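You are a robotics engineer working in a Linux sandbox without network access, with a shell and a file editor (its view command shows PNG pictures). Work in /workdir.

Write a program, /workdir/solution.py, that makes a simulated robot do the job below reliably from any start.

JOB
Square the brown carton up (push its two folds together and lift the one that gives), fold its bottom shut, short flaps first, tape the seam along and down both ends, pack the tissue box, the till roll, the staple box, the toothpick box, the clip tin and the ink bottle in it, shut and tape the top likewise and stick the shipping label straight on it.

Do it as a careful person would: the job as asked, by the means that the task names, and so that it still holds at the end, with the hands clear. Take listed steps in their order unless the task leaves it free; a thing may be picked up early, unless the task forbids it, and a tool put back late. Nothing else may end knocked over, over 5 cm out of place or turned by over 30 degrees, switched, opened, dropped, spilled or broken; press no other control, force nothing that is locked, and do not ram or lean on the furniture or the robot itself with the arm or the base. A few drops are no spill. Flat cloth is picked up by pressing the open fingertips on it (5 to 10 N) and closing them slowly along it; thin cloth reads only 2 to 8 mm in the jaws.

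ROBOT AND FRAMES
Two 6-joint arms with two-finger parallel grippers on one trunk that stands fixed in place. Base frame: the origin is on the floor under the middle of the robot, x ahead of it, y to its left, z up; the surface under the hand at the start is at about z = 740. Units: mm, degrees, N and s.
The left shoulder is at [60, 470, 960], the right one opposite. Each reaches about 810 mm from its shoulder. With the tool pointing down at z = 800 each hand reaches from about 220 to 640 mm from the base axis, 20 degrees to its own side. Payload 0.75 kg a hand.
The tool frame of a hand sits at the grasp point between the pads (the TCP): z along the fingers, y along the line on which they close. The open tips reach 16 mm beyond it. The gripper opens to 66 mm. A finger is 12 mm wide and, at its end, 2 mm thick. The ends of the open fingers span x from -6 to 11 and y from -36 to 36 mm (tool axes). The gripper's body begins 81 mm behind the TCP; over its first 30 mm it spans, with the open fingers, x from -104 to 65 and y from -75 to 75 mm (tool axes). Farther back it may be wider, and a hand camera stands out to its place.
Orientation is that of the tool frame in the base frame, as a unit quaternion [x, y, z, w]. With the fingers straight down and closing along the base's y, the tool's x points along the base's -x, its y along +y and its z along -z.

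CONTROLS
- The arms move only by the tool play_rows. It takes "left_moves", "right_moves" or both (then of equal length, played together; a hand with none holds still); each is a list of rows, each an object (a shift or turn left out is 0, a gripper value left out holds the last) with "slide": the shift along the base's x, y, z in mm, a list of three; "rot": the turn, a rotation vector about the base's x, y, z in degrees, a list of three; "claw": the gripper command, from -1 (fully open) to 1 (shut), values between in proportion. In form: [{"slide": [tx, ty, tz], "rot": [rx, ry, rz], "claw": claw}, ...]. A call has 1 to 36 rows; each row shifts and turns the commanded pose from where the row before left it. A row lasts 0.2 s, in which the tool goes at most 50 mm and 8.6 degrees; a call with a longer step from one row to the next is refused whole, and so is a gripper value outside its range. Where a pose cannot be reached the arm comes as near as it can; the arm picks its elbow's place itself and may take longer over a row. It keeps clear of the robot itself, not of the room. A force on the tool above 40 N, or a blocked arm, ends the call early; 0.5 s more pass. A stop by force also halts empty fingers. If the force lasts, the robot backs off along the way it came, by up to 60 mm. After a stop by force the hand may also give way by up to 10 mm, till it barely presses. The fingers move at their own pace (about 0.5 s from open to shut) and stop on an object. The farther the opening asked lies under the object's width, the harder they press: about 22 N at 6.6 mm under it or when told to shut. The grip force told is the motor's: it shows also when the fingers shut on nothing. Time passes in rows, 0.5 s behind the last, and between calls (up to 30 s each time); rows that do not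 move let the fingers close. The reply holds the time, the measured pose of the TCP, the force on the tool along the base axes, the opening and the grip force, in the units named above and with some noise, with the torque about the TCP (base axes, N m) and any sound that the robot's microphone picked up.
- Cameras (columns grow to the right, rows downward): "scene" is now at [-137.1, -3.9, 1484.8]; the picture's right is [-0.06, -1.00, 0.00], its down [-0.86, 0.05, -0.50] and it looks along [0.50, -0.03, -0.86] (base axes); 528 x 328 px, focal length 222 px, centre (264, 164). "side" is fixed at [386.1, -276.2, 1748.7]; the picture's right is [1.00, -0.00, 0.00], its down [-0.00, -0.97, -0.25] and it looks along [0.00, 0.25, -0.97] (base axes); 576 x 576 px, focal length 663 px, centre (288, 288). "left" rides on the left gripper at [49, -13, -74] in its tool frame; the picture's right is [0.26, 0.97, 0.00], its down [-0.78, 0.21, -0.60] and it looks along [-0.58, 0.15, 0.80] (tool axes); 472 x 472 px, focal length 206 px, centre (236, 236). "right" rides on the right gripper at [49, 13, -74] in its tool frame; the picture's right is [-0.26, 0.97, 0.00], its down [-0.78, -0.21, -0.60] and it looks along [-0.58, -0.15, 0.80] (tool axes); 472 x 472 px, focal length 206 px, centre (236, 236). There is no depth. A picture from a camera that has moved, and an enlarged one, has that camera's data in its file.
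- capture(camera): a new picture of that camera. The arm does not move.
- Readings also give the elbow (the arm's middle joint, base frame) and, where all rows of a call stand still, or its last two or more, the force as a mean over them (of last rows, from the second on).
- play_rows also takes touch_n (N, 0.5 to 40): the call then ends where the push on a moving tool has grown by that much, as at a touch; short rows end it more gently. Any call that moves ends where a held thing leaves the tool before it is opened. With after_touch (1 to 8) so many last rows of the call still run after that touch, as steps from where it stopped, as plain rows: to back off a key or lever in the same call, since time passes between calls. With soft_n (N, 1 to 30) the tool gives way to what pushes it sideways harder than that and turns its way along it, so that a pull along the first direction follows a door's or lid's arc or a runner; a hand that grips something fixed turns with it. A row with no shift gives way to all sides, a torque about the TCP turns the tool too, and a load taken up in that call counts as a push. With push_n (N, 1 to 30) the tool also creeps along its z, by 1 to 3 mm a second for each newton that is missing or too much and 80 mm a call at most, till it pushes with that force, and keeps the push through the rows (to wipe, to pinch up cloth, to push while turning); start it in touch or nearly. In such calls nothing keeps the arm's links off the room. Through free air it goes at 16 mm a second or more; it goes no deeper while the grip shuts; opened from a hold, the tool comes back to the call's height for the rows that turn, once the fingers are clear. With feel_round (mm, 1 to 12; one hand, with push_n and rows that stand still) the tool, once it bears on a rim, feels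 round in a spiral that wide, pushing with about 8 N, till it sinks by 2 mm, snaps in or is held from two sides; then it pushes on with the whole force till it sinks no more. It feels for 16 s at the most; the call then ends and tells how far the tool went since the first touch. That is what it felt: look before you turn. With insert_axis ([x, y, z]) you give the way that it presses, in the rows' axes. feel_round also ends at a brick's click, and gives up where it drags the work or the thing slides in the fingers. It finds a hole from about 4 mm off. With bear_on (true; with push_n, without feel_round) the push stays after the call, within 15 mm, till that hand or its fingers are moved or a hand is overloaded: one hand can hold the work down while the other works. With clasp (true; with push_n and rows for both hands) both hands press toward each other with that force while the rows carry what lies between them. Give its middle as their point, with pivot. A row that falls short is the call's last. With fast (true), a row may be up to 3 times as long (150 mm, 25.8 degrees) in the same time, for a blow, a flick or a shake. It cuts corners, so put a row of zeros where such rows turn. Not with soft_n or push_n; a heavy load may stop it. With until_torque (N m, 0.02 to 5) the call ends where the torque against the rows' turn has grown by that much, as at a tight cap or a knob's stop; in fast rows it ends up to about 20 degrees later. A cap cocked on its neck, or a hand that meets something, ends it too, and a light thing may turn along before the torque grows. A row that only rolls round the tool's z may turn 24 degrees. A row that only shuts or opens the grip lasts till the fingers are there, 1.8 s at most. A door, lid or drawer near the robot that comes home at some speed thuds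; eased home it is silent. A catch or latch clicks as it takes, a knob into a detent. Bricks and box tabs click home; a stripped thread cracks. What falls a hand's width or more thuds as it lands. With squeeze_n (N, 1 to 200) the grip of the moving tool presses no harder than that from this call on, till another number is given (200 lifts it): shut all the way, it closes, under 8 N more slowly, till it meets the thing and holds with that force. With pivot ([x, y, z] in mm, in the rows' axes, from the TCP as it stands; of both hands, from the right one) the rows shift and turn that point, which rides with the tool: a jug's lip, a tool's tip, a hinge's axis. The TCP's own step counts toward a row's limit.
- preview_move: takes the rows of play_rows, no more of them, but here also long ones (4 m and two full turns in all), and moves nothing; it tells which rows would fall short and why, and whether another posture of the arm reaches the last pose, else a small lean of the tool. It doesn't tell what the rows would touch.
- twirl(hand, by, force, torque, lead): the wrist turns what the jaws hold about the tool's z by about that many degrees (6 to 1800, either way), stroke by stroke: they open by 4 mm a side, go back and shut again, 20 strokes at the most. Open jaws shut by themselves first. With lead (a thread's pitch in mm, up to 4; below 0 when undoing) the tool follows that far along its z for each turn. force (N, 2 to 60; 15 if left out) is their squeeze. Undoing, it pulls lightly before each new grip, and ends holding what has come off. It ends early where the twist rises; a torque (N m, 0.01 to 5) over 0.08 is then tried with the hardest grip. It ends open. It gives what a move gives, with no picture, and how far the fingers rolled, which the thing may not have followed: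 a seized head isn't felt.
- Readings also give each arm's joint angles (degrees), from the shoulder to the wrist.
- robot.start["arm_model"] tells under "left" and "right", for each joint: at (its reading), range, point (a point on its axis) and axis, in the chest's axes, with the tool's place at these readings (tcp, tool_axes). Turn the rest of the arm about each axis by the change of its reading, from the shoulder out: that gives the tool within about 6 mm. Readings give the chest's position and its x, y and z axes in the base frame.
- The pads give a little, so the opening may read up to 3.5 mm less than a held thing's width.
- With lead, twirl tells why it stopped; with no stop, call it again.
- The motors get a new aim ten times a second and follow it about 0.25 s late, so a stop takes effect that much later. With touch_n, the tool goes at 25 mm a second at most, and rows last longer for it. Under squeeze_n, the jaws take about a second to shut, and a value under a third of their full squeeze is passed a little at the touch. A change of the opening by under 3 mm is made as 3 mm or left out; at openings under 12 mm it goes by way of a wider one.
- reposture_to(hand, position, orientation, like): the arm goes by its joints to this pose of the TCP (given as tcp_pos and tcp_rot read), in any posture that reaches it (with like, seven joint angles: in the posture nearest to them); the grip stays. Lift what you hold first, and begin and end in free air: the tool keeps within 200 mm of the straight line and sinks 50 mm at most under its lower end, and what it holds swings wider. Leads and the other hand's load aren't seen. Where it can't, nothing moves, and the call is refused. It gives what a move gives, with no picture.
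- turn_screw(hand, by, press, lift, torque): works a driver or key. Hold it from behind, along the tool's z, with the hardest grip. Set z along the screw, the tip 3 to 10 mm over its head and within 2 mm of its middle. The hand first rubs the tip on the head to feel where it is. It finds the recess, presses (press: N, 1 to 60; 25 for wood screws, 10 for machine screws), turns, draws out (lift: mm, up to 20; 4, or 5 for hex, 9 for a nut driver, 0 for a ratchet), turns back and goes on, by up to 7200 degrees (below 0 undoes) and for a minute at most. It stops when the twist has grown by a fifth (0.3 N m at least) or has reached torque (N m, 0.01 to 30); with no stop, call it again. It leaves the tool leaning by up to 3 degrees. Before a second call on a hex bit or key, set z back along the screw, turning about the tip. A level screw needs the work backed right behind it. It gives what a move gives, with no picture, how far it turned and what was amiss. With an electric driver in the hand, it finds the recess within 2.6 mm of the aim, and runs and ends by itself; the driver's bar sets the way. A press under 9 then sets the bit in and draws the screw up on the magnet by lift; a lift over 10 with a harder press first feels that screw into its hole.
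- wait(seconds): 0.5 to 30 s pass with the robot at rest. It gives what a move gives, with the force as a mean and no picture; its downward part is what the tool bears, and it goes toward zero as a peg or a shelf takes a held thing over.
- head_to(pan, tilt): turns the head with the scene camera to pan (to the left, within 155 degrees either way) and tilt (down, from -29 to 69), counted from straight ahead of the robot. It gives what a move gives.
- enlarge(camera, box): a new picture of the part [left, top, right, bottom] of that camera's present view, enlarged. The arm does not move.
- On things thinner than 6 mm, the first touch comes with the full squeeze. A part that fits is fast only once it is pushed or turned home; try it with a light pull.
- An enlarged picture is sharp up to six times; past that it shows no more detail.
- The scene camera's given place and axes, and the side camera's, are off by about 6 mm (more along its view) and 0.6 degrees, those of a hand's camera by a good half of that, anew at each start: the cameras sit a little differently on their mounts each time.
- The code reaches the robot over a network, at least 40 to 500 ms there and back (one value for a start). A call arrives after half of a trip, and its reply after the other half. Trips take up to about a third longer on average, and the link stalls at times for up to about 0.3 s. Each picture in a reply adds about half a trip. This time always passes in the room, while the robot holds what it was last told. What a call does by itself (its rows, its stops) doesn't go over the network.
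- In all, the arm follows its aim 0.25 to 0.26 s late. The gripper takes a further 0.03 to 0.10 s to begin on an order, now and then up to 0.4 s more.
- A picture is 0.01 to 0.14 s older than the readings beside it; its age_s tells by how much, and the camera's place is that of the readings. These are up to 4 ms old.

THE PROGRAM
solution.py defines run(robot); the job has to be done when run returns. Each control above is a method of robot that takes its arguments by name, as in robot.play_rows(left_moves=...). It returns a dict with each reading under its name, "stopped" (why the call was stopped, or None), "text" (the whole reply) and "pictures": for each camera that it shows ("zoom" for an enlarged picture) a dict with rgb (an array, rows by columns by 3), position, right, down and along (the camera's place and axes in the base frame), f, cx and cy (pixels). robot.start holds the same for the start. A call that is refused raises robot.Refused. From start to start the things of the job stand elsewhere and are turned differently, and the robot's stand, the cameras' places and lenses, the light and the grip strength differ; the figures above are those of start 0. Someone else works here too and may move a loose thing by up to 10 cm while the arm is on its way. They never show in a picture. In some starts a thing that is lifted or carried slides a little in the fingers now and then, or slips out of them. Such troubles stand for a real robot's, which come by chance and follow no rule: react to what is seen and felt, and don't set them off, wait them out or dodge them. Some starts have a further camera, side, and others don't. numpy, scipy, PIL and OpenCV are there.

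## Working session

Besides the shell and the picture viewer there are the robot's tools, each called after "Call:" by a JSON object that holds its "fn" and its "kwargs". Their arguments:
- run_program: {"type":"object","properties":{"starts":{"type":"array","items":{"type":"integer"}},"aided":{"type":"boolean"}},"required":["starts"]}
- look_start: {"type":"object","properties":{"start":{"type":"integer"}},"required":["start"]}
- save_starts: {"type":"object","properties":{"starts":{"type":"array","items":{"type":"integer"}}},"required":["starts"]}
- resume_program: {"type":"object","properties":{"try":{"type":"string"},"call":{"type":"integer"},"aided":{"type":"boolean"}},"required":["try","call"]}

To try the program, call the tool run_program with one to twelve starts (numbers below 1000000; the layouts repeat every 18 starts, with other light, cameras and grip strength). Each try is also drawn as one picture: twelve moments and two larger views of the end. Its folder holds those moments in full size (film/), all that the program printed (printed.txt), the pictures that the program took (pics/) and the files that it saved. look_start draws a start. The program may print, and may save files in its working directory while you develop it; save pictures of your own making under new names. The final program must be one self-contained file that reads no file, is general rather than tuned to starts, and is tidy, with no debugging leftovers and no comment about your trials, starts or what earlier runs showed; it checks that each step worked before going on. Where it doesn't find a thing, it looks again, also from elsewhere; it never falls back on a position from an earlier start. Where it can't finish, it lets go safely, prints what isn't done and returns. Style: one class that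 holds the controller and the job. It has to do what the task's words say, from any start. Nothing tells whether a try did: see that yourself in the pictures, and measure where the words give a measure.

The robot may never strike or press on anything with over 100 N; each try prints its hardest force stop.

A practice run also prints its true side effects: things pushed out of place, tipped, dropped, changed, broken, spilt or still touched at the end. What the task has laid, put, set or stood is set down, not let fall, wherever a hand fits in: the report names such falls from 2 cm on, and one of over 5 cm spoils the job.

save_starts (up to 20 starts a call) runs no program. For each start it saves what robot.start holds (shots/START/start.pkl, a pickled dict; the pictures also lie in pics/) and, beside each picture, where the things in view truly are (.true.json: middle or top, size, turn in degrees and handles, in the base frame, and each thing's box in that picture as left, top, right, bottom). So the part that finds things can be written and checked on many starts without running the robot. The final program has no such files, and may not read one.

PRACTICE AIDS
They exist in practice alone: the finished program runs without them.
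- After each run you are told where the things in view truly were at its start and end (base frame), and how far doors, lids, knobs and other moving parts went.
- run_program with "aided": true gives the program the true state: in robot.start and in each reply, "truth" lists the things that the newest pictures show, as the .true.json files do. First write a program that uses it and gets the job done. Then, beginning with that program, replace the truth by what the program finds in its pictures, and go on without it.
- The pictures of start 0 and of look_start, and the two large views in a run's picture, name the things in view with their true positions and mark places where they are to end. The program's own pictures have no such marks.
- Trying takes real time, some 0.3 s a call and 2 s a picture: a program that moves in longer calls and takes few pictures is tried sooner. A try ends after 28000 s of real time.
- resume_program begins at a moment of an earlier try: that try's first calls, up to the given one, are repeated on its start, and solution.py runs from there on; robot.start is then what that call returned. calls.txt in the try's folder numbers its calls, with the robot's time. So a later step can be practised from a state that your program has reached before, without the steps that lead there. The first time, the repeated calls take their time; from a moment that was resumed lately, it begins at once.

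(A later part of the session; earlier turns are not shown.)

```bash
cd /workdir; cat src/2_sight.py
```

```text
# Solids, as the cameras see them. A solid is a convex prism: the corners of its lower and of its upper face.

def prism(polygon, low, high):
    return np.array([[(x, y, z) for x, y in polygon] for z in (low, high)], float)


def slab(x, y, length, width, low, high):
    return prism(vec(x, y) + np.array([(1, 1), (-1, 1), (-1, -1), (1, -1)]) * (length / 2, width / 2), low, high)


def drum(x, y, radius, low, high):
    turns = np.linspace(0, 360, 12 + int(radius / 2), endpoint=False)
    return prism([(x + radius * cos(a), y + radius * sin(a)) for a in turns], low, high)


def solids_of(blocks):
    return [middle + slab(0, 0, 2, 2, -1, 1) * half @ R.T for R, middle, half in blocks]


def posed(solids, p, R):
    return [p + solid @ R.T for solid in solids]


GUN = [slab(-86, -17.4, 127.5, 20, -14.5, 14.5), drum(*REEL[:2], 53.7, -24, 24), drum(*REEL[:2], 38, 0, 24.4),
       drum(*ROLLER[:2], 12, -27, 27), prism(PLATE, -29, -27)]
LABEL, FEEDER = slab(0, 0, 76, 114, 0, 0.5), slab(0, 30.5, 118.5, 107.5, -75, -2)


def at_place(solids, x, y, yaw, foot):
    return posed(solids, vec(x, y, foot), Rz(yaw))


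def drooping(p, R, aside, ahead, yaw, *droops):
    """The label as it hangs from fingertips at p, R: three strips, each with its own droop."""
    strips, p = [], p + R @ (aside, 0, 0)
    for k, droop in enumerate(droops):
        S = R @ Rz(yaw) @ Rx(-droop)
        p = p + S[:, 1] * (38 if k else 38 - PINCH + ahead)
        strips += posed([slab(0, -19, 76, 38, 0, 0.2)], p, S)
    return strips


def good_solids(good):
    R = turn(good.tumble).round()
    a, b, c = np.abs(R @ good.size)
    parts = [drum(0, 0, a / 2, 0, c) if a == b else slab(0, 0, a, b, 0, c)]
    if good.colour == "ink":
        parts = [drum(0, 0, a / 2, 0, 39), drum(0, 0, 9, 50, c)]
    return posed(parts, (Z * good.size[2] - R[:, 2] * c) / 2, R)


def good_shape(good):
    marks = [(x, 0, 0.7 * good.size[2]) for x in ((-26, 0, 14) if good.colour == "ink" and good.tumble[1] else [0])]
    return good_solids(good), marks, [0] if is_round(good) else ALL_ROUND if good.colour == "ink" else ALL_ROUND[6:]


def good_colours(good):
    return [good.colour, "card"] + ["grey"] * (good.colour in ("yellow", "green", "blue"))


def first_hit(solids, origin, directions):
    """The multiple of each direction at which its ray meets a solid, and the normal there."""
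    nearest, facing = np.full(len(directions), 1e9), np.zeros((len(directions), 3))
    for low, high in solids:
        up = high[0] - low[0]
        normals = np.vstack([np.cross(np.roll(low, -1, 0) - low, up), up, -up])
        normals /= np.linalg.norm(normals, axis=1, keepdims=True)
        slope = normals @ directions.T + 1e-12
        reach = ((np.vstack([low, high[0], low[0]]) - origin) * normals).sum(1)[:, None] / slope
        enter, leave = np.where(slope < 0, reach, 0), np.where(slope > 0, reach, 1e9).min(0)
        hit = (enter.max(0) < np.minimum(leave, nearest)) & (enter.max(0) > 0)
        nearest[hit], facing[hit] = enter[:, hit].max(0), normals[enter[:, hit].argmax(0)]
    return nearest, facing


def edge_marks(solids, step):
    """Marks along the solids' edges: the numbers of an edge's two corners and the part of the way between them."""
    ends, first = [], 0
    for n in (solid.shape[1] for solid in solids):
        ends += [(first + a, first + b) for i in range(n) for a, b in ((i, (i + 1) % n), (n + i, n + (i + 1) % n), (i, n + i))]
        first += 2 * n
    lengths = np.linalg.norm(np.diff(np.vstack([solid.reshape(-1, 3) for solid in solids])[ends], axis=1)[:, 0], axis=1)
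    return np.array([(a, b, (k + 0.5) / count) for (a, b), count in zip(ends, np.ceil((lengths - 3.6) / step))
                     for k in range(int(count))])


def placed(solids, marks, on=0.0):
    a, b = np.vstack([solid.reshape(-1, 3) for solid in solids])[marks[:, :2].T.astype(int)]
    return a + (b - a) * (marks[:, 2:] + on)


# Pictures. A view is a picture with its camera's place p and axes R (right, down, along).

View = namedtuple("View", "rgb p R f centre")
BROWN, CHANCE, ALL_ROUND = (1.24, 0.99, 0.76), 0.25, range(-180, 180, 30)


def view_of(picture, gains=1):
    R = Rotation.from_matrix(np.column_stack([picture[k] for k in ("right", "down", "along")])).as_matrix()
    rgb = cv2.GaussianBlur(np.float32(np.asarray(picture["rgb"]) * gains), (0, 0), 0.6)
    return View(rgb, vec(*picture["position"]), R, picture["f"], vec(picture["cx"], picture["cy"]) - 0.5)


def nudged(view, by):
    return view._replace(p=view.p + by[:3], R=turn(by[3:]) @ view.R)


def project(view, points):
    d = (points - view.p) @ view.R
    return view.centre + view.f * d[..., :2] / np.maximum(d[..., 2:], 1)


def rays(view, pixels):
    return np.concatenate([(pixels - view.centre) / view.f, np.ones_like(pixels[..., :1])], -1) @ view.R.T


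def on_level(view, pixels, z):
    d = rays(view, pixels)
    return view.p + d * (z - view.p[2]) / d[..., 2:]


def shown(view, pixels, border=3):
    return ((pixels > border) & (pixels < np.array(view.rgb.shape[1::-1]) - 1 - border)).all(-1)


def sample(image, pixels):
    """The image's values at an array of pixels; 0 outside."""
    grid = np.clip(pixels, -9, 9999).astype(np.float32).reshape(-1, pixels.shape[-2], 2)
    return cv2.remap(image, grid, None, cv2.INTER_LINEAR).reshape(pixels.shape[:-1] + image.shape[2:])


def level_grid(middle, reach, z, step):
    """The points of a level square, with x along the rows and y along the columns."""
    run = np.arange(-reach, reach + step / 2, step)
    return np.stack(np.broadcast_arrays(middle[0] + run[:, None], middle[1] + run, z), -1)


def balance(view, points, colour=(1, 1, 1)):
    """The gains that give most of some points a known colour in a camera's pictures."""
    seen = sample(view.rgb, project(view, points)).reshape(-1, 3)
    seen = np.vstack([seen[seen.max(1) > 40], colour])
    return colour / np.median(seen / seen.mean(1, keepdims=True), 0)


def warmth(rgb):
    """About 0.18 on card and wood, about 0 on grey."""
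    return (rgb[..., 0] - rgb[..., 2]) / (rgb.sum(-1) + 25)


def seen_edges(view, solids, step, clutter=((), ())):
    """The marks on the edges that a view shows, their outward normals in the picture, and which are on the outline.

    The clutter is the solids and the balls that may hide them."""
    marks = edge_marks(solids, step)
    at, depth = project(view, placed(solids, marks)), (placed(solids, marks) - view.p) @ view.R[:, 2]
    along = project(view, placed(solids, marks, 0.01)) - at + 1e-9
    normal = along[:, ::-1] * (-1, 1) / np.linalg.norm(along, axis=1, keepdims=True)
    (a, face_a), (b, face_b) = (first_hit(solids, view.p, rays(view, at + k * normal)) for k in (0.01, -0.01))
    normal[a < b] *= -1
    keep = shown(view, at) & (np.minimum(a, b) > depth - 1.5) & ((np.abs(a - b) > 2.5) | ((face_a * face_b).sum(1) < 0.8))
    keep &= first_hit(clutter[0], view.p, rays(view, at))[0] > depth - 6
    if len(clutter[1]):
        far = (clutter[1][:, :3] - view.p) @ view.R[:, 2]
        behind = cdist(at, project(view, clutter[1][:, :3])) < view.f * (clutter[1][:, 3] + 4) / far
        keep &= ~(behind & (far < depth[:, None]) & (far > 25)).any(1)
    return marks[keep], normal[keep], np.maximum(a, b)[keep] > 1e8


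# Colours: the hue and how far it may be off, and the least and most saturation and brightness.
COLOURS = {"card": (26, 10, 0.22, 0.64, 0.15, 9), "grey": (0, 360, -1, 0.07, 0.35, 1.3), "white": (0, 360, -1, 0.16, 1.2, 9),
           "red": (0, 14, 0.5, 2, 0.2, 9), "yellow": (47, 10, 0.45, 2, 0.2, 9),
           "green": (155, 35, 0.1, 2, 0.3, 9), "blue": (212, 10, 0.18, 2, 0.4, 9), "ink": (232, 10, 0.45, 2, 0.2, 9)}


def likeness(view, colour, *ground):
    """How much each pixel has of a colour, from 0 to 1, less what it has of the colours of the ground."""
    h, s, v = cv2.split(cv2.cvtColor(view.rgb, cv2.COLOR_RGB2HSV))
    v = v / max(30, np.percentile(v[::4, ::4], 65))

    def share(hue, off, pale, deep, dark, bright):
        within = [(off - np.abs(wrap(h - hue))) / 6, (s - pale) / 0.08, (deep - s) / 0.08, (v - dark) / 0.2, (bright - v) / 0.2]
        return np.clip(np.min(within, 0) + 0.5, 0, 1)

    return np.float32(share(*COLOURS[colour]) - sum(share(*COLOURS[other]) for other in ground))


def edge_profiles(view, at, normal, run, tint):
    """How sharp an edge runs across each normal at each distance, from 0 to 1; less where the tint is not inside it."""
    sideways = normal[:, ::-1] * (-1, 1)
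    lines = at[:, None] + run[:, None] * normal[:, None]
    strips = np.array([sample(view.rgb, lines + k * sideways[:, None]) for k in (-1.5, 0, 1.5)])
    across = np.linalg.norm(gaussian_filter1d(strips.mean(0), 1.2, axis=1, order=1), axis=2) * 2
    along = np.linalg.norm(strips[0] - strips[2], axis=2) / 3
    sharp = np.maximum(0, across - along) / (gaussian_filter1d(strips[1].mean(2), 6, axis=1) + 30)
    peaks = (across == maximum_filter1d(across, 3, axis=1)) * shown(view, lines) * sharp / (sharp + 0.03)
    inside = 1 if tint is None else sample(tint, lines - 2.5 * normal[:, None])
    return peaks * (0.8 + 0.2 * inside) + np.minimum(inside, 0) * (0.2 + 0.5 * peaks)


def fit(view, shape, guess, spread, tint=None, clutter=((), ())):
    """The numbers near a guess for which a shape's edges lie on the picture's, how well (0 to 1), and over what length."""
    x, spread, dice = np.array(guess, float), np.array(spread, float), np.random.default_rng(0)
    step = max(4, np.ptp(np.hstack(shape(x)), axis=(0, 1)).max() / 22)
    for scale, width in ((1, 4), (0.35, 2.2), (0.12, 1.5)):
        marks, normal, outer = seen_edges(view, shape(x), step, clutter)
        if len(marks) < 20:
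            return 0.0, x, 0.0
        at, weight = project(view, placed(shape(x), marks)), (1 + outer) / ((1 + outer).sum() + 12)
        slopes = np.array([((project(view, placed(shape(x + d), marks)) - at) * normal).sum(1) * 100 for d in np.diag(spread / 100)])
        reach = int(np.clip(2.5 * scale * np.linalg.norm(slopes, axis=0).max(), 6, 60))
        run, tent = np.arange(-reach, reach + 0.1, 0.5), -(np.arange(-8, 9) / 2 / width) ** 2
        profiles = grey_dilation(edge_profiles(view, at, normal, run, tint), structure=tent[None])
        mean, scatter = np.zeros(len(x)), np.eye(len(x)) * scale ** 2
        for count in (1500, 500, 300, 200, 200, 200):
            tries = dice.multivariate_normal(mean, scatter, count)
            cells = np.clip(2 * (tries @ slopes + reach) + 0.5, 0, 4 * reach).astype(int)
            scores = profiles[np.arange(len(at)), cells] @ weight
            best = tries[np.argsort(0.003 * ((tries + (x - guess) / spread) ** 2).sum(1) - scores)[:24]]
            mean, scatter = best[:8].mean(0), np.cov(best.T) + scatter / 8
        x = x + mean * spread
    return float(scores.max()), x, (scores.max() - CHANCE) * (1 + outer).sum() * step


def spots(view, tint, z):
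    """The places on a level at which a view shows much of a tint, the likeliest first."""
    grid = level_grid((450, -100), 660, z, 4)
    amount = cv2.GaussianBlur(sample(np.maximum(tint, 0), project(view, grid)), (0, 0), 3)
    peaks = (amount == cv2.dilate(amount, np.ones((9, 9)))) & (amount > 0.12)
    return grid[peaks][np.argsort(-amount[peaks])]


def card_edges(view, at, normal, reach):
    """Where card gives way to grey along each normal, and whether it does."""
    run = np.arange(-reach - 3, reach + 3.1, 0.5)
    strip = sample(view.rgb, at[:, None] + run[:, None] * normal[:, None])
    warm = warmth(strip)
    fall = -gaussian_filter1d(warm, 1.5, axis=1, order=1)
    i, j = np.arange(len(at)), fall[:, 6:-6].argmax(1) + 6
    found = (warm[i, j - 6] - warm[i, j + 6] > 0.08) & (strip[i, j + 6].mean(1) > 0.3 * strip[i, j - 6].mean(1))
    a, b, c = fall[i, j - 1], fall[i, j], fall[i, j + 1]
    return at + normal * (run[j] + 0.5 * np.clip((a - c) / (2 * (a - 2 * b + c) - 1e-9), -1, 1))[:, None], found


def register(view, place):
    """The view moved till it sees the flat carton at a place, and that pose's covariance; or None."""
    def outline(view, step):
        marks, normal, outer = seen_edges(view, solids, step)
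        outer &= first_hit(solids, view.p, rays(view, project(view, placed(solids, marks)) + 8 * normal))[0] > 1e8
        return placed(solids, marks[outer]), normal[outer]

    solids = solids_of(flat_carton(*place))
    points, normal = outline(view, 16)
    if len(points) < 30:
        return None
    at = project(view, points)
    probes = rays(view, np.array([at - 7 * normal, at + 7 * normal]))
    turns = np.stack(np.meshgrid(*[np.arange(-12, 13, 2.0)] * 3), -1).reshape(-1, 3)
    turned = np.einsum("snj,tji->tsni", probes, Rotation.from_rotvec(np.radians(turns)).as_matrix())
    card = np.clip((warmth(view.rgb) - 0.09) / 0.05, -1, 1) * (view.rgb.mean(2) > 40)
    votes = sample(card, project(view, view.p + turned)).mean(2)
    by = np.r_[0, 0, 0, turns[np.argmax(votes[:, 0] - votes[:, 1])]]
    for reach in (10, 7, 5, 3, 3):
        points, normal = outline(nudged(view, by), 8)
        if len(points) < 50:
            return None
        edge, found = card_edges(view, project(nudged(view, by), points), normal, reach)

        def misses(x):
            return np.r_[((project(nudged(view, x), points) - edge) * normal).sum(1)[found], x[:3] / 25, x[3:] / 8]

        fit = least_squares(misses, by, loss="cauchy", f_scale=max(0.5, reach / 8))
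        by = fit.x
    miss = np.abs(fit.fun[:-6])
    if (miss < 0.7).sum() < 60 or np.median(miss) > 0.3:
        return None
    return nudged(view, by), np.linalg.inv(fit.jac.T @ fit.jac)


def best_match(image, patterns):
    """The pattern that best matches an image somewhere: score, key, and the place of its middle."""
    found = []
    for key, pattern in patterns.items():
        _, score, _, (col, row) = cv2.minMaxLoc(cv2.matchTemplate(image, pattern.astype(np.float32), cv2.TM_CCORR))
        found.append((score, key, (row + len(pattern) // 2, col + len(pattern) // 2)))
    return max(found)


def find_flat_carton(view):
    """The rough place of the flat carton in a view of the table, or None."""
    grid, around = level_grid((480, -150), 560, TABLE + 8, 4), level_grid((0, 0), 256, 0, 4)
    card = np.clip((warmth(sample(view.rgb, project(view, grid))) - 0.09) / 0.05, -1, 1)
    patterns = {}
    for yaw in range(-150, -29, 3):
        out = (np.abs(around @ Rz(yaw))[..., :2] - (185, 130)).max(2)
        inner, outer = out < 0, (out > 0) & (out < 20)
        patterns[yaw] = inner / inner.sum() - outer / outer.sum()
    score, yaw, cell = best_match(card, patterns)
    return np.r_[(grid[cell] - Rz(yaw)[:, 0] * SHORT)[:2], yaw] if score > 1.1 else None


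def table_edge(view, y):
    """How far ahead the table's top begins, or comes into view, at some y."""
    ahead, steps = np.arange(180, 400, 2.0), []
    for slant in range(-10, 11):
        line = vec(0, y, TABLE) + np.outer(np.arange(-350, 350, 5), Rz(slant)[:, 1])
        near, far = (np.log(20 + sample(view.rgb, project(view, line + X * (ahead[:, None, None] + d))).mean(2)) for d in (-4, 4))
        steps.append(np.percentile(far - near, 35, axis=1))
    step = np.max(steps, 0)
    return ahead[(step == maximum_filter1d(step, 5)) & (step >= step.max() - 0.4 * abs(step.max()))].max()
```

```bash
cd /workdir; cat src/3_motion.py
```

```text
class Packer:
    """The controller and the job."""

    def __init__(self, robot):
        self.robot = robot
        self.last = robot.start
        self.zero = {h: np.zeros(6) for h in HANDS}
        self.foot = {h: np.eye(3) for h in HANDS}
        self.things = {"table": [standing(700, 0, 0, (1100, 3000, 100), TABLE - 100)],
                       "trunk": [standing(-110, 0, 0, (600, 1240, 93)), standing(-150, 0, 0, (160, 200, 900))]}
        self.held, self.load, self.point = {}, {}, {}
        self.aim, self.goal, self.posture, self.lag, self.trim, self.push = {}, {}, {}, {}, {}, {}
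        self.goods, self.forms, self.doubt, self.packed = {}, dict(GOODS), dict.fromkeys(GOODS, 0), []
        self.mount = {"scene": np.zeros(6)}
        self.gains = {}
        for h in HANDS:
            self.unload(h)
            self.resync(h)
            (p, R), camera = self.pose(h), view_of(robot.start["pictures"][h])
            self.mount[h] = np.r_[(camera.p - p) @ R, turn_of(R.T @ camera.R)]

    # ---- motion ----

    def call(self, name, **args):
        reply = getattr(self.robot, name)(**args)
        if "left_tcp_pos" in reply:
            self.last = reply
        return reply

    def forward(self, h, q):
        return chain(h, q, self.foot[h])[2:]

    def inverse(self, h, p, R, near=None):
        return inverse(h, p, R, near, self.foot[h])

    def joints(self, h):
        """The true posture: the readings put right by the calibration."""
        coarse = np.delete(vec(*self.last[h + "_joint angles"]), 2)
        R = Rotation.from_quat(self.last[h + "_tcp_rot"]).as_matrix()
        fine = inverse(h, vec(*self.last[h + "_tcp_pos"]), R, coarse)
        return (coarse if fine is None or np.abs(fine - coarse).max() > 2 else fine) + self.zero[h]

    def pose(self, h):
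        return self.forward(h, self.joints(h))

    def tip(self, h):
        p, R = self.pose(h)
        return p + R @ self.point[h]

    def opening(self, h):
        return float(self.last[h + "_opening"])

    def unload(self, h):
        """Takes the hand to be empty."""
        self.held[h], self.load[h], self.point[h] = np.zeros((0, 4)), np.zeros((2, 3)), vec(0, 0, TIP)

    def resync(self, h):
        """Take the arm's command to be where it stands."""
        q = self.joints(h)
        self.posture[h], self.goal[h] = q, self.forward(h, q)
        self.lag[h], self.trim[h], self.push[h] = np.zeros(6), np.zeros(6), np.zeros(3)
        self.aim[h] = chain(h, q - self.zero[h] - sag(h, q))[2:]

    def row_to(self, h, q):
        """The step of the command that brings the arm to a true posture."""
        self.lag[h] = np.clip(self.lag[h] + 1.5 * (q - self.posture[h]), -JOINT_FRICTION, JOINT_FRICTION)
        self.posture[h] = q
        lead = self.lag[h] + self.trim[h] + wind_up(h, q, self.push[h], self.point[h]) + wind_up(h, q, *self.load[h])
        p, R = chain(h, q - self.zero[h] - sag(h, q) + lead)[2:]
        slide, rot = p - self.aim[h][0], turn_of(R @ self.aim[h][1].T)
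        k = min(1.0, 49.5 / max(norm(slide), 1e-9), 8.5 / max(norm(rot), 1e-9))
        self.aim[h] = (self.aim[h][0] + k * slide, turn(k * rot) @ self.aim[h][1])
        return {"slide": (k * slide).tolist(), "rot": (k * rot).tolist()}

    def take_stop(self, moving, why):
        """A stop sets both arms' commands to where they stand; a hand that was holding still takes up its push again."""
        pushes = {h: push for h, push in self.push.items() if h not in moving and push.any()}
        for h in HANDS:
            self.resync(h)
        if pushes:
            self.push.update(pushes)
            self.stay(*pushes)
        for h in moving:
            if len(self.held[h]) and "left the tool" in why:
                self.unload(h)
                raise Moved(f"a thing has slipped out of the {h} hand")

    def play(self, postures, jaws=None, hold=0, **options):
        """Runs through lists of postures, one a row; tells why it was stopped, if it was."""
        count = len(next(iter(postures.values())))
        postures = {h: list(qs) + [qs[-1]] * hold for h, qs in postures.items()}
        for start in range(0, count + hold, 36):
            rows = {h: [self.row_to(h, q) for q in qs[start:start + 36]] for h, qs in postures.items()}
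            for h, opening in (jaws or {}).items():
                rows[h][0]["claw"] = 1 - 2 * min(opening, 66) / 66
            reply = self.call("play_rows", **{h + "_moves": r for h, r in rows.items()}, **options)
            if reply["stopped"]:
                self.take_stop(postures, reply["stopped"])
                return reply["stopped"]
        for h in postures:
            self.goal[h] = self.forward(h, self.posture[h])
        return None

    def trace(self, paths, step=25.0, swing=6.0):
        """Postures along straight lines through lists of tool poses."""
        at = {h: self.goal[h] for h in paths}
        out = {h: [self.posture[h]] for h in paths}
        for poses in zip(*paths.values()):
            legs = {h: (p - at[h][0], turn_of(R @ at[h][1].T)) for h, (p, R) in zip(paths, poses)}
            n = math.ceil(max(1e-3, *(max(norm(d) / step, norm(r) / swing) for d, r in legs.values())))
            for h, (d, r) in legs.items():
                for k in range(1, n + 1):
                    q = self.inverse(h, at[h][0] + d * k / n, turn(r * k / n) @ at[h][1], out[h][-1])
                    if margin(q) < -1:
                        raise Trouble(f"the {h} arm does not reach {np.round(at[h][0] + d * k / n)}")
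                    out[h].append(q)
            at = dict(zip(paths, poses))
        return {h: qs[1:] for h, qs in out.items()}

    def follow(self, paths, step=25.0, swing=6.0, **options):
        return self.play(self.trace(paths, step, swing), **options)

    def move(self, h, p=None, R=None, opening=None, **options):
        pose = (self.goal[h][0] if p is None else p, self.goal[h][1] if R is None else R)
        return self.follow({h: [pose]}, jaws=None if opening is None else {h: opening}, **options)

    def shift(self, h, d, **options):
        return self.move(h, self.goal[h][0] + d, **options)

    def stay(self, *hands, hold=1):
        return self.play({h: [self.posture[h]] for h in hands}, hold=hold)

    def ease(self, *hands):
        """From their next move on, these hands (or both) push no more."""
        for h in hands or HANDS:
            self.push[h] = np.zeros(3)

    def grip(self, h, opening, squeeze=None):
        """Sets the jaws to an opening in mm, or shuts them with a squeeze in N."""
        self.play({h: [self.posture[h]]}, jaws={h: opening}, hold=2, **({"squeeze_n": squeeze} if squeeze else {}))
        return self.opening(h)

    def pinch_flap(self, h):
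        """Lets a flap come into line with the pads before they press on it; tells whether they hold it."""
        self.grip(h, 4)
        return self.grip(h, 0, 14) > 0.8

    def release_flap(self, h, opening):
        """A fingertip's edge may have dug into the card; a light pinch of the relaxed flap frees it."""
        self.grip(h, 12)
        self.grip(h, 2)
        self.grip(h, opening)

    def settle(self, *hands, within=1.5, tries=3):
        """In free air, corrects the command till the tool stands at its goal."""
        for _ in range(tries):
            off = [h for h in hands if norm(self.pose(h)[0] - self.goal[h][0]) > within]
            if not off:
                break
            for h in off:
                miss = self.posture[h] - self.joints(h)
                lag = np.where(np.abs(miss) > 0.12, 0.8 * np.sign(miss) * JOINT_FRICTION, self.lag[h])
                self.trim[h] = np.clip(self.trim[h] + 0.8 * miss, -6, 6)
                self.lag[h] = lag
            self.play({h: [self.posture[h]] for h in off})

    def touch_down(self, *hands, most=16):
        """Lowers hands in small steps till they bear on something."""
        for _ in range(most // 2):
            was = {h: self.tip(h)[2] for h in hands}
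            self.follow({h: [moved(self.goal[h], -2 * Z)] for h in hands})
            for h in was:
                if was[h] - self.tip(h)[2] < 0.5 and self.pose(h)[0][2] - self.goal[h][0][2] > 2:
                    self.goal[h] = moved(self.goal[h], Z * (self.pose(h)[0] - self.goal[h][0]))
                    self.posture[h] = self.inverse(h, *self.goal[h], self.posture[h])
                    hands = [other for other in hands if other != h]
            if not hands:
                return True
        return False

    def swing_to(self, targets, **options):
        """Takes arms through free air to postures, by their joints."""
        n = 1
        for h, q in targets.items():
            way = [self.forward(h, self.posture[h] + (q - self.posture[h]) * k / 8) for k in range(9)]
            for (p0, R0), (p1, R1) in zip(way, way[1:]):
                n = max(n, math.ceil(8 * max(norm(p1 - p0) / 40, norm(turn_of(R1 @ R0.T)) / 7.5)))
        return self.play({h: [self.posture[h] + (q - self.posture[h]) * k / n for k in range(1, n + 1)]
                          for h, q in targets.items()}, **options)

    # ---- planning ----

    def balls(self, h, q=None, opening=None):
        tool = np.vstack([hand_balls(h, self.opening(h) if opening is None else opening), self.held[h]])
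        return arm_balls(h, self.posture[h] if q is None else q, self.foot[h], tool)

    def room(self, h, postures, opening=None, touching=(), others=None):
        """The least clearance of an arm in each posture. Fingers and what they hold may be touching some things."""
        tool = np.vstack([hand_balls(h, self.opening(h) if opening is None else opening), self.held[h]])
        balls = np.array([arm_balls(h, q, self.foot[h], tool) for q in postures])
        flat = balls.reshape(-1, 4)
        gap = gaps(flat, [b for name, bs in self.things.items() if name not in touching for b in bs])
        arms = [self.balls(HANDS[h == "left"], q) for q in others or [None]]
        gap = np.minimum(gap.reshape(len(postures), -1).min(1), [apart(a, b) - 12 for a, b in zip(balls, cycle(arms))])
        touched = [b for name in touching for b in self.things.get(name, [])]
        if touched:
            body = np.delete(balls, np.r_[:FINGER_BALLS, len(tool) - len(self.held[h]):len(tool)], 1)
            gap = np.minimum(gap, gaps(body.reshape(-1, 4), touched).reshape(len(postures), -1).min(1))
        return gap

    def rate(self, h, ways, want=20.0, least=0.0, **where):
        """Of ways, each (cost, poses, key), the whole cost and the key of the cheapest that is in reach and clear."""
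        rated = []
        for cost, poses, key in ways:
            qs = [None]
            for pose in poses:
                qs.append(self.inverse(h, *pose, qs[-1]))
                if slack(qs[-1]) < 2:
                    break
            else:
                tight = max(0, 20 - min(map(slack, qs[1:])))
                rated.append((cost + tight ** 2 / 12 + np.abs(qs[1] - self.posture[h]).max() / 60, qs[1:], key))
        best = (np.inf, None)
        for cost, qs, key in sorted(rated, key=first):
            if cost > best[0]:
                break
            room = self.room(h, qs, **where).min()
            cost += 60 * (max(0, want - room) / (want - least)) ** 2
            if room > least and cost < best[0]:
                best = (cost, key)
        return best

    def choose(self, h, what, ways, **how):
        cost, key = self.rate(h, ways, **how)
        if cost == np.inf:
            raise NoWay(f"the {h} hand finds no way to {what}")
        return key

    def route(self, h, q):
        """Postures by which an arm gets to q clear of everything."""
        def lifted(q):
            p, R = self.forward(h, q)
            home = unit((shoulder(h) - p) * (1, 1, 0))
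            shifts = [-R[:, 2] * 60] + [Z * a + home * b for a, b in ((60, 20), (130, -10), (130, 60), (70, 130), (220, 140))]
            return [[]] + [[c] for c in (self.inverse(h, p + d, R, q) for d in shifts) if slack(c) > 0]

        start = self.posture[h]
        ends = self.room(h, [start, q])
        routes = [[start] + a + via + b + [q] for via in ([], [PARK]) for a in lifted(start) for b in lifted(q)]
        best = (np.inf, None)
        for way in sorted(routes, key=lambda w: sum(norm((a - b)[:5] * (3, 3, 2, 1, 1)) for a, b in zip(w, w[1:]))):
            qs = np.vstack([np.linspace(a, b, 2 + int(np.abs((a - b) * (9, 9, 8, 3, 3, 2)).max() / 20))
                            for a, b in zip(way, way[1:])])
            gone = np.r_[0, np.cumsum(np.linalg.norm(np.diff([self.forward(h, c)[0] for c in qs], axis=0), axis=1))]
            need = np.minimum(25, np.minimum(ends[0] + gone / 6, ends[1] + (gone[-1] - gone) / 6) - 3)
            lack = (need - self.room(h, qs)).max()
            if lack <= 0:
                return way[1:]
            best = min(best, (lack, way), key=first)
        if best[0] > 15:
            raise NoWay(f"the {h} arm finds no clear way")
        return best[1][1:]

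    def go(self, h, pose, opening=None):
        """Takes an arm through free air to a tool pose or a posture."""
        q = self.inverse(h, *pose) if len(pose) == 2 else pose
        if margin(q) < 0:
            raise Trouble(f"the {h} arm does not reach {np.round(pose[0])}")
        for via in self.route(h, q):
            if self.swing_to({h: via}, jaws=None if opening is None or via is not q else {h: opening}):
                raise Trouble(f"the {h} arm was stopped on its way")
        if np.abs(self.trim[h] + q - self.joints(h)).max() > 2:
            self.resync(h)
            self.swing_to({h: q})

    def park(self, *hands):
        for h in hands:
            if np.abs(self.posture[h] - PARK).max() > 1:
                self.go(h, PARK)
```

```bash
cd /workdir; cat src/4_look.py src/5_square.py
```

```text
    # ---- looking ----

    def mounted(self, camera, view, q=None):
        """A view with its camera's place put right by the calibration."""
        if camera == "scene":
            return nudged(view, self.mount[camera])
        p, R = self.forward(camera, self.joints(camera) if q is None else q)
        return view._replace(p=p + R @ self.mount[camera][:3], R=R @ turn(self.mount[camera][3:]))

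    def see(self, camera):
        return self.mounted(camera, view_of(self.call("capture", camera=camera)["pictures"][camera], self.gains.get(camera, 1)))

    def zoom(self, middle, reach):
        """An enlarged view from the head that shows so many mm above and below a point."""
        wide = nudged(self.wide, self.mount["scene"])
        size = 2 * wide.centre + 1
        half = size * min(0.5, wide.f * reach / ((middle - wide.p) @ wide.R[:, 2]) / size[1])
        at = np.clip(project(wide, middle), half, size - half)
        reply = self.call("enlarge", camera="scene", box=[int(round(c)) for c in (*(at - half), *(at + half))])
        return self.mounted("scene", view_of(reply["pictures"]["zoom"], self.gains["scene"]))

    def eye_pose(self, h, eye, target, roll):
        """The tool pose in which the hand's camera sees a target from a place, clear of the fingers."""
        R = axes(target - eye, Rz(roll)[:, 0]) @ Rx(-12) @ turn(self.mount[h][3:]).T
        return eye - R @ self.mount[h][:3], R

    def glance(self, h, eye, target):
        ways = [(0, [pose], pose) for roll in range(0, 360, 30) for pose in [self.eye_pose(h, eye, target, roll)]]
        self.go(h, self.choose(h, "have a look", ways), 66)
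        return self.see(h)

    def spot_carton(self):
        """Finds the flat carton from the head: its place and an enlarged view of it."""
        for pan, tilt in ((-10, 50), (-25, 45), (5, 45)):
            self.call("head_to", pan=pan, tilt=tilt)
            picture = self.call("capture", camera="scene")["pictures"]["scene"]
            self.gains["scene"] = balance(view_of(picture), level_grid((600, -100), 300, TABLE, 10) * (1, 2, 1))
            self.wide = view_of(picture, self.gains["scene"])
            place = find_flat_carton(self.wide)
            if place is not None:
                return place, self.zoom(vec(*place[:2], TABLE) + Rz(place[2])[:, 0] * SHORT, 190)
        raise Trouble("the flat carton is not to be seen")

    def calibrate(self):
        """Finds the errors of the joints' readings and the cameras' mounts from views of the flat carton."""
        place, view = self.spot_carton()
        middle = vec(*place[:2], TABLE) + Rz(place[2])[:, 0] * SHORT
        self.things["sheet"] = [standing(middle[0] + 330, middle[1], 0, (200, 600, 400))]
        self.things["unseen"] = [standing(600, 0, 0, (900, 2000, 110))]
        sightings = [("scene", None, view, register(view, place))]
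        dice = np.random.default_rng(1)
        for h in HANDS:
            postures = []
            for _ in range(3000):
                eye = middle + dice.uniform((-200, -50, 230), (30, 300, 380)) * (1, -side(h), 1)
                q = self.inverse(h, *self.eye_pose(h, eye, middle, dice.uniform(-180, 180)))
                if slack(q) > 12 and abs(q[3]) < 85 and abs(q[5]) < 130 and q[2] < 140 and self.room(h, [q])[0] > 30:
                    postures.append(q)
            if len(postures) < 10:
                raise Trouble(f"the {h} hand cannot look at the carton")
            spread, picked = np.array(postures) * (2, 1.5, 1, 1, 1.5, 0.5), [0]
            while len(picked) < 10:
                picked.append(cdist(spread, spread[picked]).min(1).argmax())
            for q in sorted((postures[k] for k in picked), key=lambda q: q[5]):
                self.go(h, q)
                if h not in self.gains:
                    self.gains[h] = balance(self.see(h), level_grid(middle, 90, TABLE, 10), BROWN)
                view = self.see(h)
                sightings.append((h, self.joints(h) - self.zero[h], view, register(view, place)))
            self.park(h)
        del self.things["unseen"]
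        self.adjust(place, [s for s in sightings if s[3]])

    def adjust(self, place, sightings):
        """Fits the calibration and the carton's place to the poses from which the cameras saw it."""
        if any(sum(s[0] == c for s in sightings) < n for c, n in (("scene", 1), ("left", 5), ("right", 5))):
            raise Trouble("the cameras do not show the flat carton well enough")
        given, pivot = dict(self.mount), vec(*place[:2], TABLE)
        play = {c: np.diag(vec(0.7, 0.7, 0.7, 0.2, 0.2, 0.2) ** 2) * (c != "scene") for c in given}
        weights = [np.linalg.cholesky(np.linalg.inv(spread + play[c])).T for c, _, _, (_, spread) in sightings]
        usual = np.r_[[50] * 3, [5] * 3, [0.5] * 3, ([1.2, 1, 1, 2.5, 2, 2.5] + [3] * 3 + [0.3] * 5) * 2]

        def misses(x):
            self.mount["scene"] = x[3:9]
            for h, own in zip(HANDS, x[9:].reshape(2, -1)):
                self.zero[h], self.mount[h] = own[:6], given[h] + own[6:12]
                self.foot[h] = turn([own[12] + 0.45 * side(h), own[13] + 0.2, 0])
            out = [x / usual]
            for weight, (camera, q, view, (seen, _)) in zip(weights, sightings):
                view = self.mounted(camera, view, None if q is None else q + self.zero[camera])
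                p, R = pivot + vec(*x[:2], 0) + Rz(x[2]) @ (seen.p - pivot), Rz(x[2]) @ seen.R
                out.append(weight @ np.r_[view.p - p, turn_of(view.R @ R.T)])
            return np.concatenate(out)

        x = least_squares(misses, np.zeros(37), loss="soft_l1", f_scale=2).x
        misses(x)
        self.flat = place + x[:3]
        self.box = lying(*self.flat)
        for h in HANDS:
            aim = self.aim[h]
            self.resync(h)
            self.aim[h] = aim

    def views(self, near, reach):
        """Views in which to look for a thing: where it should be, all over the table, and from the idle hands."""
        yield self.zoom(near, reach)
        for y in sorted((200, -150, -500), key=lambda y: abs(y - near[1])):
            yield self.zoom(vec(470, y, TABLE + 50), 280)
        for h in HANDS:
            if np.abs(self.posture[h] - PARK).max() < 1:
                view = self.glance(h, vec(400, -260 * side(h), 1130), vec(470, -200 * side(h), TABLE))
                self.park(h)
                yield view

    def locate(self, name, view, shape, guesses, spread, tint=None):
        """The best fit of a thing's shape from some guesses. The other things and the arms may hide it."""
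        solids = solids_of([b for other, bs in self.things.items() if other not in ("table", "sheet", name) for b in bs])
        balls = np.vstack([arm_balls(h, self.joints(h), self.foot[h], hand_balls(h, self.opening(h))) for h in HANDS])
        fits = (fit(view, shape, guess, spread, tint, (solids, balls)) for guess in guesses)
        return max(fits, key=first, default=(0.0, None, 0.0))

    def seek(self, name, near, *looks):
        """The place of a thing; where that is not near its known one, a second look is aimed at it."""
        place = self.search(name, near, *looks)
        return place if norm(place[:2] - near[:2]) < 50 else self.search(name, place, *looks)

    def search(self, name, near, shapes, resting, colours):
        """The place of a thing that rests on the table, and the number of its shape.

        Its shapes, the likeliest first, are its solids, the marks at which it shows its colour, and the yaws to try."""
        for view in self.views(vec(*near[:2], MAT + 30), 170):
            tint, fits = likeness(view, *colours), []
            for k, (solids, marks, yaws) in enumerate(shapes):
                likely = [p for p in spots(view, tint, resting(*near[:3])[0][2] + marks[0][2]) if self.edge - 20 < p[0] < 790][:6]
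                guesses = [(*(p - Rz(yaw) @ mark)[:2], yaw) for p, mark, yaw in product(likely, marks, yaws)]
                quality, place, _ = self.locate(name, view, lambda x: posed(solids, *resting(*x)), guesses,
                                                (8, 8, 12 if len(yaws) > 1 else 0.01), tint)
                if quality > {"label": 0.6, "tape gun": 0.42}.get(name, 0.38 if k else 0.33):
                    fits.append((quality - (k > 0) * (0.04 + norm(place[:2] - near[:2]) / 3000), vec(*place, k)))
            if fits:
                return max(fits, key=first)[1]
        raise Trouble(f"the {name} is not to be seen")

    def floor(self, x, y):
        """The height of the table, or of a board on it, at a place or at many."""
        boards = [b for name, bs in self.things.items() if name.endswith("board") for b in bs]
        off = gaps(np.column_stack(np.broadcast_arrays(x, y, MAT - 4, 0)), boards) > 0 if boards else np.zeros_like(x)
        return np.where(off, TABLE, MAT).reshape(np.shape(x))

    def on_floor(self, x, y, yaw):
        return vec(x, y, self.floor(x, y)), Rz(yaw)

    def lying_gun(self, x, y, yaw):
        """The pose in which the gun comes to rest at a place; over a board's edge it tilts."""
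        sole = GUN_SOLE @ Rz(yaw).T + (x, y, 0)
        heights = (self.floor(*sole.T[:2]) - sole[:, 2] - SLOPES @ GUN_SOLE[:, :2].T).max(1)
        k = np.argmin(heights + SLOPES @ GUN_MIDDLE[:2])
        return vec(x, y, heights[k]), Rz(yaw) @ axes(vec(*-SLOPES[k], 1), Y)

    def find_label(self):
        self.label = self.seek("label", self.label, [([LABEL, FEEDER], [(0, 0, 0)], ALL_ROUND)],
                               lambda x, y, yaw: (vec(x, y, FEED), Rz(yaw)), ["white"])[:3]
        x, y, _ = self.label + Rz(self.label[2]) @ (0, 27, 0)
        self.things["label"] = [standing(x, y, self.label[2], (120, 116, FEED - MAT), MAT), standing(*self.label, (76, 114, 1), FEED)]

    def find_gun(self):
        self.gun = self.seek("tape gun", self.gun, [(GUN, [REEL + 24 * Z], ALL_ROUND)], self.lying_gun, ["red"])[:3]
        self.things["tape gun"] = gun_blocks(*self.lying_gun(*self.gun))

    def find_good(self, name):
        """Finds one of the goods; after a slip or two misses, also how it lies."""
        good = GOODS[name]
        forms = [good] + tumbled(good) if self.doubt[name] > 1 else [self.forms[name]]
        x, y, yaw, k = self.seek(name, self.goods[name], [good_shape(form) for form in forms], self.on_floor, good_colours(good))
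        self.forms[name] = forms[int(k)]
        self.note_good(name, vec(x, y, yaw, self.floor(x, y)))

    def note_good(self, name, place):
        self.goods[name], self.things[name] = place, good_blocks(self.forms[name], *place)

    def look_closer(self, h, name, place):
        """How far one of the goods is off a place, as the hand over it sees it."""
        view, good = self.see(h), self.forms[name]
        quality, x, _ = self.locate(name, view, lambda x: at_place(good_solids(good), *x), [place + (0, 0, 0, up) for up in (-5, 0, 5)],
                                    (5, 5, 0.01 if is_round(good) else 4, 3), likeness(view, *good_colours(good)))
        if quality < 0.27 or norm(x - place) > 18:
            raise Moved(f"the {name} has been moved")
        return x - place

    def find_board(self, name, near, size):
        view = self.zoom(vec(*near[:2], MAT), 220)
        _, place, _ = self.locate(name, view, lambda x: at_place([slab(0, 0, *size, 0, MAT - TABLE)], *x, TABLE), [near],
                               (14, 14, 6), likeness(view, "card", "grey"))
        self.things[name] = [standing(*place, (*size, MAT - TABLE))]

    def fit_box(self, view, box, shifts=(0,), turns=(0,), spread=(12, 12, 5, 5, 6)):
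        guesses = [measures(box) + (*off, 0, 0, 0, 0, 0) for off in product(shifts, shifts, turns)]
        quality, x, length = self.locate("carton", view, lambda x: solids_of(panels(remeasured(box, *x))), guesses,
                                 (*spread[:4], *[0.01 if lies(box) else spread[4]] * 4), likeness(view, "card", "grey"))
        return quality, remeasured(box, *x), length

    def find_box(self, *or_else, flaps=()):
        """Finds the carton as it is expected, or else in one of some other attitudes; some flaps may stand anyhow."""
        for view in self.views(self.box.middle, 215):
            for shifts, turns, enough in (((-8, 8), [0], 0.52), (range(-100, 101, 50), (-25, 0, 25), 0.4)):
                quality, box, length = max((self.fit_box(view, box, shifts, turns) for box in (self.box, *or_else)), key=first)
                for k, fold in product(flaps, (0, 20, 38, 56, 88)):
                    other = self.fit_box(view, folded(box, k, fold), spread=(3, 3, 2, 2, 6))
                    if other[2] > length + (35 if k == BACK else 80):
                        quality, box, length = other
                if quality > enough:
                    self.box = box
                    return self.expect(*box.upper)
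        raise Trouble("the carton is not to be seen")

    def find_flat(self, *corners):
        self.box = lying(*self.flat, self.box.corner)
        self.find_box(*(lying(*self.flat, corner) for corner in corners))
        self.flat = vec(*panels(self.box)[0][1][:2], heading(self.box.R[:, 0]))

    def make_sure(self, name, find):
        """Looks again at a thing that a hand is about to touch, as far as the arm does not hide it."""
        was = self.things[name]
        with suppress(Trouble):
            find()
        if np.median([norm(a[1] - b[1]) for a, b in zip(was, self.things[name])]) > 8:
            raise Moved(f"the {name} has been moved")

    def survey(self):
        """Finds the table's edge and all that stands beside the carton."""
        self.edge = table_edge(self.mounted("scene", self.wide), -170)
        self.label, self.gun = self.flat + (0, 300, 0), self.flat - (0, 380, 0)
        self.find_label()
        self.find_gun()
        self.gun_home, middle = self.gun, self.label - Rz(self.label[2]) @ (0, 80, 0)
        self.find_board("gun board", self.gun, (330, 150))
        self.find_board("goods board", middle, (230, 340))
        for name in GOODS:
            self.goods[name] = middle - Rz(middle[2]) @ (0, 60, 0)
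            self.find_good(name)

    # ---- squaring the carton up ----

    def others(self, *but):
        return [b for name, bs in self.things.items() if name not in ("table", "carton") + but for b in bs]

    def floor_room(self, points, place, *but):
        """The least level distance from some points, given in the axes of a place, to what stands on the table."""
        balls = carried(np.column_stack([points, np.zeros((len(points), 2))]), vec(*place[:2], TABLE), Rz(place[2]))
        return gaps(balls, [(R, middle, half + 500 * Z) for R, middle, half in self.others(*but)]).min()

    def lying_place(self, step, least, most, ahead=0):
        """The place, within some shifts of the lying carton, at which the hands fit best for a step of squaring up."""
        reach = LONG + 2 * SHORT * cos(step[0])
        rim = border((LONG + reach) / 2, 130) + ((reach - LONG) / 2, 0)
        hands = np.vstack([carried(hand_balls(h, 24), *pose) for h, pose in at_folds(np.zeros(3), *step[:4], 4).items()])

        def cost(place):
            nearest = min(place[0] + Rz(place[2])[0, :2] @ p for p in ((-LONG, -40), (LONG, -60), (reach, -40)))
            qs = [self.inverse(h, *pose) for at in (step, EASING[0], EASING[-1]) for h, pose in at_folds(place, *at[:4]).items()]
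            if nearest < self.edge or min(map(margin, qs)) < 4:
                return np.inf
            rub = min(self.floor_room(rim, self.flat + (place - self.flat) * k) + 3 - (6 + step[0] / 6) * k ** 4
                      for k in np.linspace(0.2, 1, 5))
            room = gaps(carried(hands, vec(*place[:2], 0), Rz(place[2])), self.others()).min()
            return (max(0, 18 + step[0] / 6 - room) ** 2 + 3 * min(0, rub) ** 2 + max(0, 12 - min(map(slack, qs))) ** 2
                    + norm((place - self.flat) * (1, 1, 4)) / 10 + (max(0, ahead - place[0]) / 2) ** 2)

        dice = np.random.default_rng(2)
        best = (cost(self.flat) - 25, self.flat)
        for k in range(2500):
            shift = dice.uniform(least, most) if k < 1800 else best[1] - self.flat + dice.normal(0, (10, 4, 1.5))
            place = self.flat + np.clip(shift, least, most)
            best = min(best, (cost(place), place), key=first)
        if not np.isfinite(best[0]):
            raise Trouble("there is no place at which both hands reach the carton's folds")
        return best[1]

    def sliding(self, h, place, spots):
        """Tool poses that keep a fingertip on a spot of the flat carton while it slides to a place."""
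        ways = []
        for spot, tilt, aside in product(spots, (10, 25, 38, 50), range(-60, 61, 15)):
            on = [vec(*p[:2], TABLE + 8) + Rz(p[2]) @ vec(*spot, 0) for p in np.linspace(self.flat, place, 5)]
            C = Rz(heading(on[0] - shoulder(h)) + aside)
            poses = [tip_at(p, leaning(C[:, 0], tilt, C[:, 1]), HEEL) for p in on]
            ways.append((tilt / 10 + abs(aside) / 20 - spot[1] / 40, poses, poses))
        return self.choose(h, "the flat carton", ways, least=6, opening=8, touching=("table", "carton"))

    def slide_flat(self, place):
        """Presses the fingertips on the flat carton and draws it to a place; it takes both hands to turn it."""
        try:
            paths = {"left": self.sliding("left", place, [(-65, 0), (-80, -105), (-40, -105)])}
        except Trouble:
            paths = {}
            place = self.flat + 0.7 * (place - self.flat + (Rz(place[2]) - Rz(self.flat[2]))[:, 0] * SHORT) * (1, 1, 0)
        paths["right"] = self.sliding("right", place, [(90, 0), (90, -40)])
        for h in paths:
            self.go(h, moved(paths[h][0], 40 * Z), 8)
        self.make_sure("carton", self.find_flat)
        self.follow({h: paths[h][:1] for h in paths}, step=10)
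        for h in paths:
            self.push[h] = unit(paths[h][-1][0] - paths[h][0][0] - Z) * 2 - Z * 7
        self.stay(*paths)
        self.follow(paths, step=10, hold=1)
        self.follow({h: [moved(poses[-1], (poses[-1][0] - self.pose(h)[0]) * (1, 1, 0))] for h, poses in paths.items()}, step=6, hold=1)
        self.ease()
        self.follow({h: [moved(paths[h][-1], 60 * Z)] for h in paths})
        self.flat = place

    def squeeze(self, place, corner, lift, left_tilt, right_tilt, force):
        """Pushes the folds together till the carton's corner has that angle."""
        u = Rz(place[2])[:, 0]
        self.push = {"left": u * min(force, 12) - Z * (3 + force / 2) * (lift == 0), "right": -u * force}
        poses = at_folds(place, corner, lift, left_tilt, right_tilt)
        shifts = {"left": self.ground * Z, "right": -u * self.dent * force / 15}
        self.follow({h: [moved(poses[h], shifts[h])] for h in HANDS}, step=np.clip(corner / 4, 2, 7))

    def span(self):
        return norm(self.tip("right") - self.tip("left"))

    def prise_open(self, higher):
        """Pushes the flat carton's folds together and lifts the right one; tells whether the carton gave."""
        u = Rz(self.flat[2])[:, 0]
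        beside = at_folds(self.flat, *PRISING[0][:4], off=6)
        self.point = {h: TOE for h in HANDS}
        for h in HANDS:
            self.go(h, moved(beside[h], 70 * Z), 24)
        self.make_sure("carton", self.find_box)
        self.follow({h: [moved(beside[h], 16 * Z)] for h in HANDS}, step=15)
        self.settle(*HANDS)
        self.follow({"left": [moved(beside["left"], 4 * Z)], "right": [beside["right"]]}, step=5)
        self.touch_down(*HANDS)
        self.ground = (self.goal["left"][0] - beside["left"][0])[2]
        self.shift("right", Z * higher)
        self.settle("right", within=0.8)
        self.shift("right", -u * 16, step=4)
        self.push = {"left": u * 4 - Z * 6, "right": -u * 4}
        self.stay(*HANDS)
        start = dict(self.goal)
        self.flat[:2] += (u * ((self.tip("left") - vec(*self.flat[:2], 0)) @ u + LONG + 1))[:2]
        if -8 < 2 * (LONG + SHORT) - self.span() < 18:
            self.push = {"left": u * 10 - Z * 8, "right": -u * 10}
            self.stay(*HANDS)
            self.dent = np.clip(2 * (LONG + SHORT) - self.span(), -8, 14)
            for step in PRISING:
                self.squeeze(self.flat, *step)
            self.find_box(lying(*self.flat, PRISING[-1][0]))
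            if self.box.corner > 25:
                return True
            self.follow({h: [start[h]] for h in HANDS}, step=8)
        self.ease()
        self.follow({h: [moved(beside[h], 4 * Z), moved(beside[h], 90 * Z)] for h in HANDS}, step=15)
        return False

    def overbend(self):
        """Squeezes the opened carton past square and lets it spring back."""
        u, end = Rz(self.flat[2])[:, 0], self.lying_place(EASING[-1], (-30, -80, 0), (80, 0, 0), ahead=400)
        for step in SQUARING:
            self.flat = self.flat - u * 6 * (step[0] > 100)
            self.squeeze(self.flat, *step)
        for step, place in zip(EASING, np.linspace(self.flat, end, len(EASING))):
            self.squeeze(place, *step)
        self.follow({"left": [moved(self.goal["left"], 10 * Z - 14 * u)], "right": [moved(self.goal["right"], 60 * u)]}, step=7)
        self.shift("left", 110 * Z - 30 * u)
        self.things["carton"] = panels(lying(*end, 78))
        self.park(*HANDS)
        self.flat, self.box = end, lying(*end, 78)

    def stand_up(self, spot):
        """Takes the open carton by a long flap and stands it at a place."""
        box, ways = self.box, []
        high = HINGE[FRONT] + (BOARD / 2 if min(box.lower) > 80 else FLAP)
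        start = measures(box)[:3]
        spot[2] = start[2] + wrap(spot[2] - start[2], 180)
        boxes = []
        for roll, part in STANDING:
            x, y, yaw = start + (spot - start) * part
            boxes.append(box._replace(middle=vec(x, y, box.middle[2]), R=Rz(yaw)))
            if lies(box):
                boxes[-1] = Box(vec(x, y, TABLE + 82 * cos(roll) + high * sin(roll)), Rz(yaw) @ Rx(90 - roll),
                                box.corner, (roll / 5 - 18,) * 4, box.lower)
        for along, slant, flip in product((-40, 0, 40), range(-48, 49, 8), (1, -1)):
            poses = [pinching(step, BACK, along, 48, slant, flip) for step in boxes]
            poses = [backed(poses[0], 50)] + poses + [backed(poses[-1], 60)]
            ways.append((abs(along) / 8 + abs(slant) / 16, poses, poses))
        poses = self.choose("right", "a flap of the carton", ways, opening=60, touching=("carton",))
        self.go("right", poses[0], 60)
        self.settle("right", within=3)
        self.make_sure("carton", self.find_box)
        self.move("right", *poses[1], step=12)
        if self.pinch_flap("right"):
            self.follow({"right": poses[2:-1]}, step=15, hold=1, squeeze_n=26)
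            self.box = boxes[-1]
        self.release_flap("right", 36)
        self.move("right", *backed(self.goal["right"], 60), step=15)
        self.find_box(box)

    def work_place(self, best=FOLDING_PLACE):
        """The free place for the standing carton that is nearest to the one at which the hands work best."""
        rated = []
        for x, y in product(range(320, 520, 5), range(-420, -80, 5)):
            room = self.floor_room(border(108, 83), (x, y, best[2]))
            rated.append((abs(x - best[0]) + abs(y - best[1]) + 30 * max(0, best[3] - room) + 3 * max(0, self.edge + 115 - x), x, y))
        return vec(*min(rated)[1:], best[2])

    def place_flat(self):
        for near_enough in (9, 9, 12, 16, 20):
            place = self.lying_place(PRISING[0], (-220, -80, -15), (40, 80, 35))
            if norm((place - self.flat) * (1, 1, 3)) < near_enough:
                break
            self.slide_flat(place)
            self.find_flat()

    def stand_at(self, best):
        for _ in range(4):
            with suppress(Moved):
                self.stand_up(self.work_place(best))
            if not lies(self.box):
                return
        raise Trouble("the carton does not stand")

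    def square_up(self):
        self.find_flat()
        for higher in (0.5, 2, 0, 3, 1, 2, 0, 4):
            with suppress(Moved):
                self.place_flat()
                if self.prise_open(higher):
                    self.overbend()
            self.find_flat(2, 20, 50)
            if self.box.corner > 60:
                return self.stand_at(FOLDING_PLACE)
        raise Trouble("the flat carton does not give")
```

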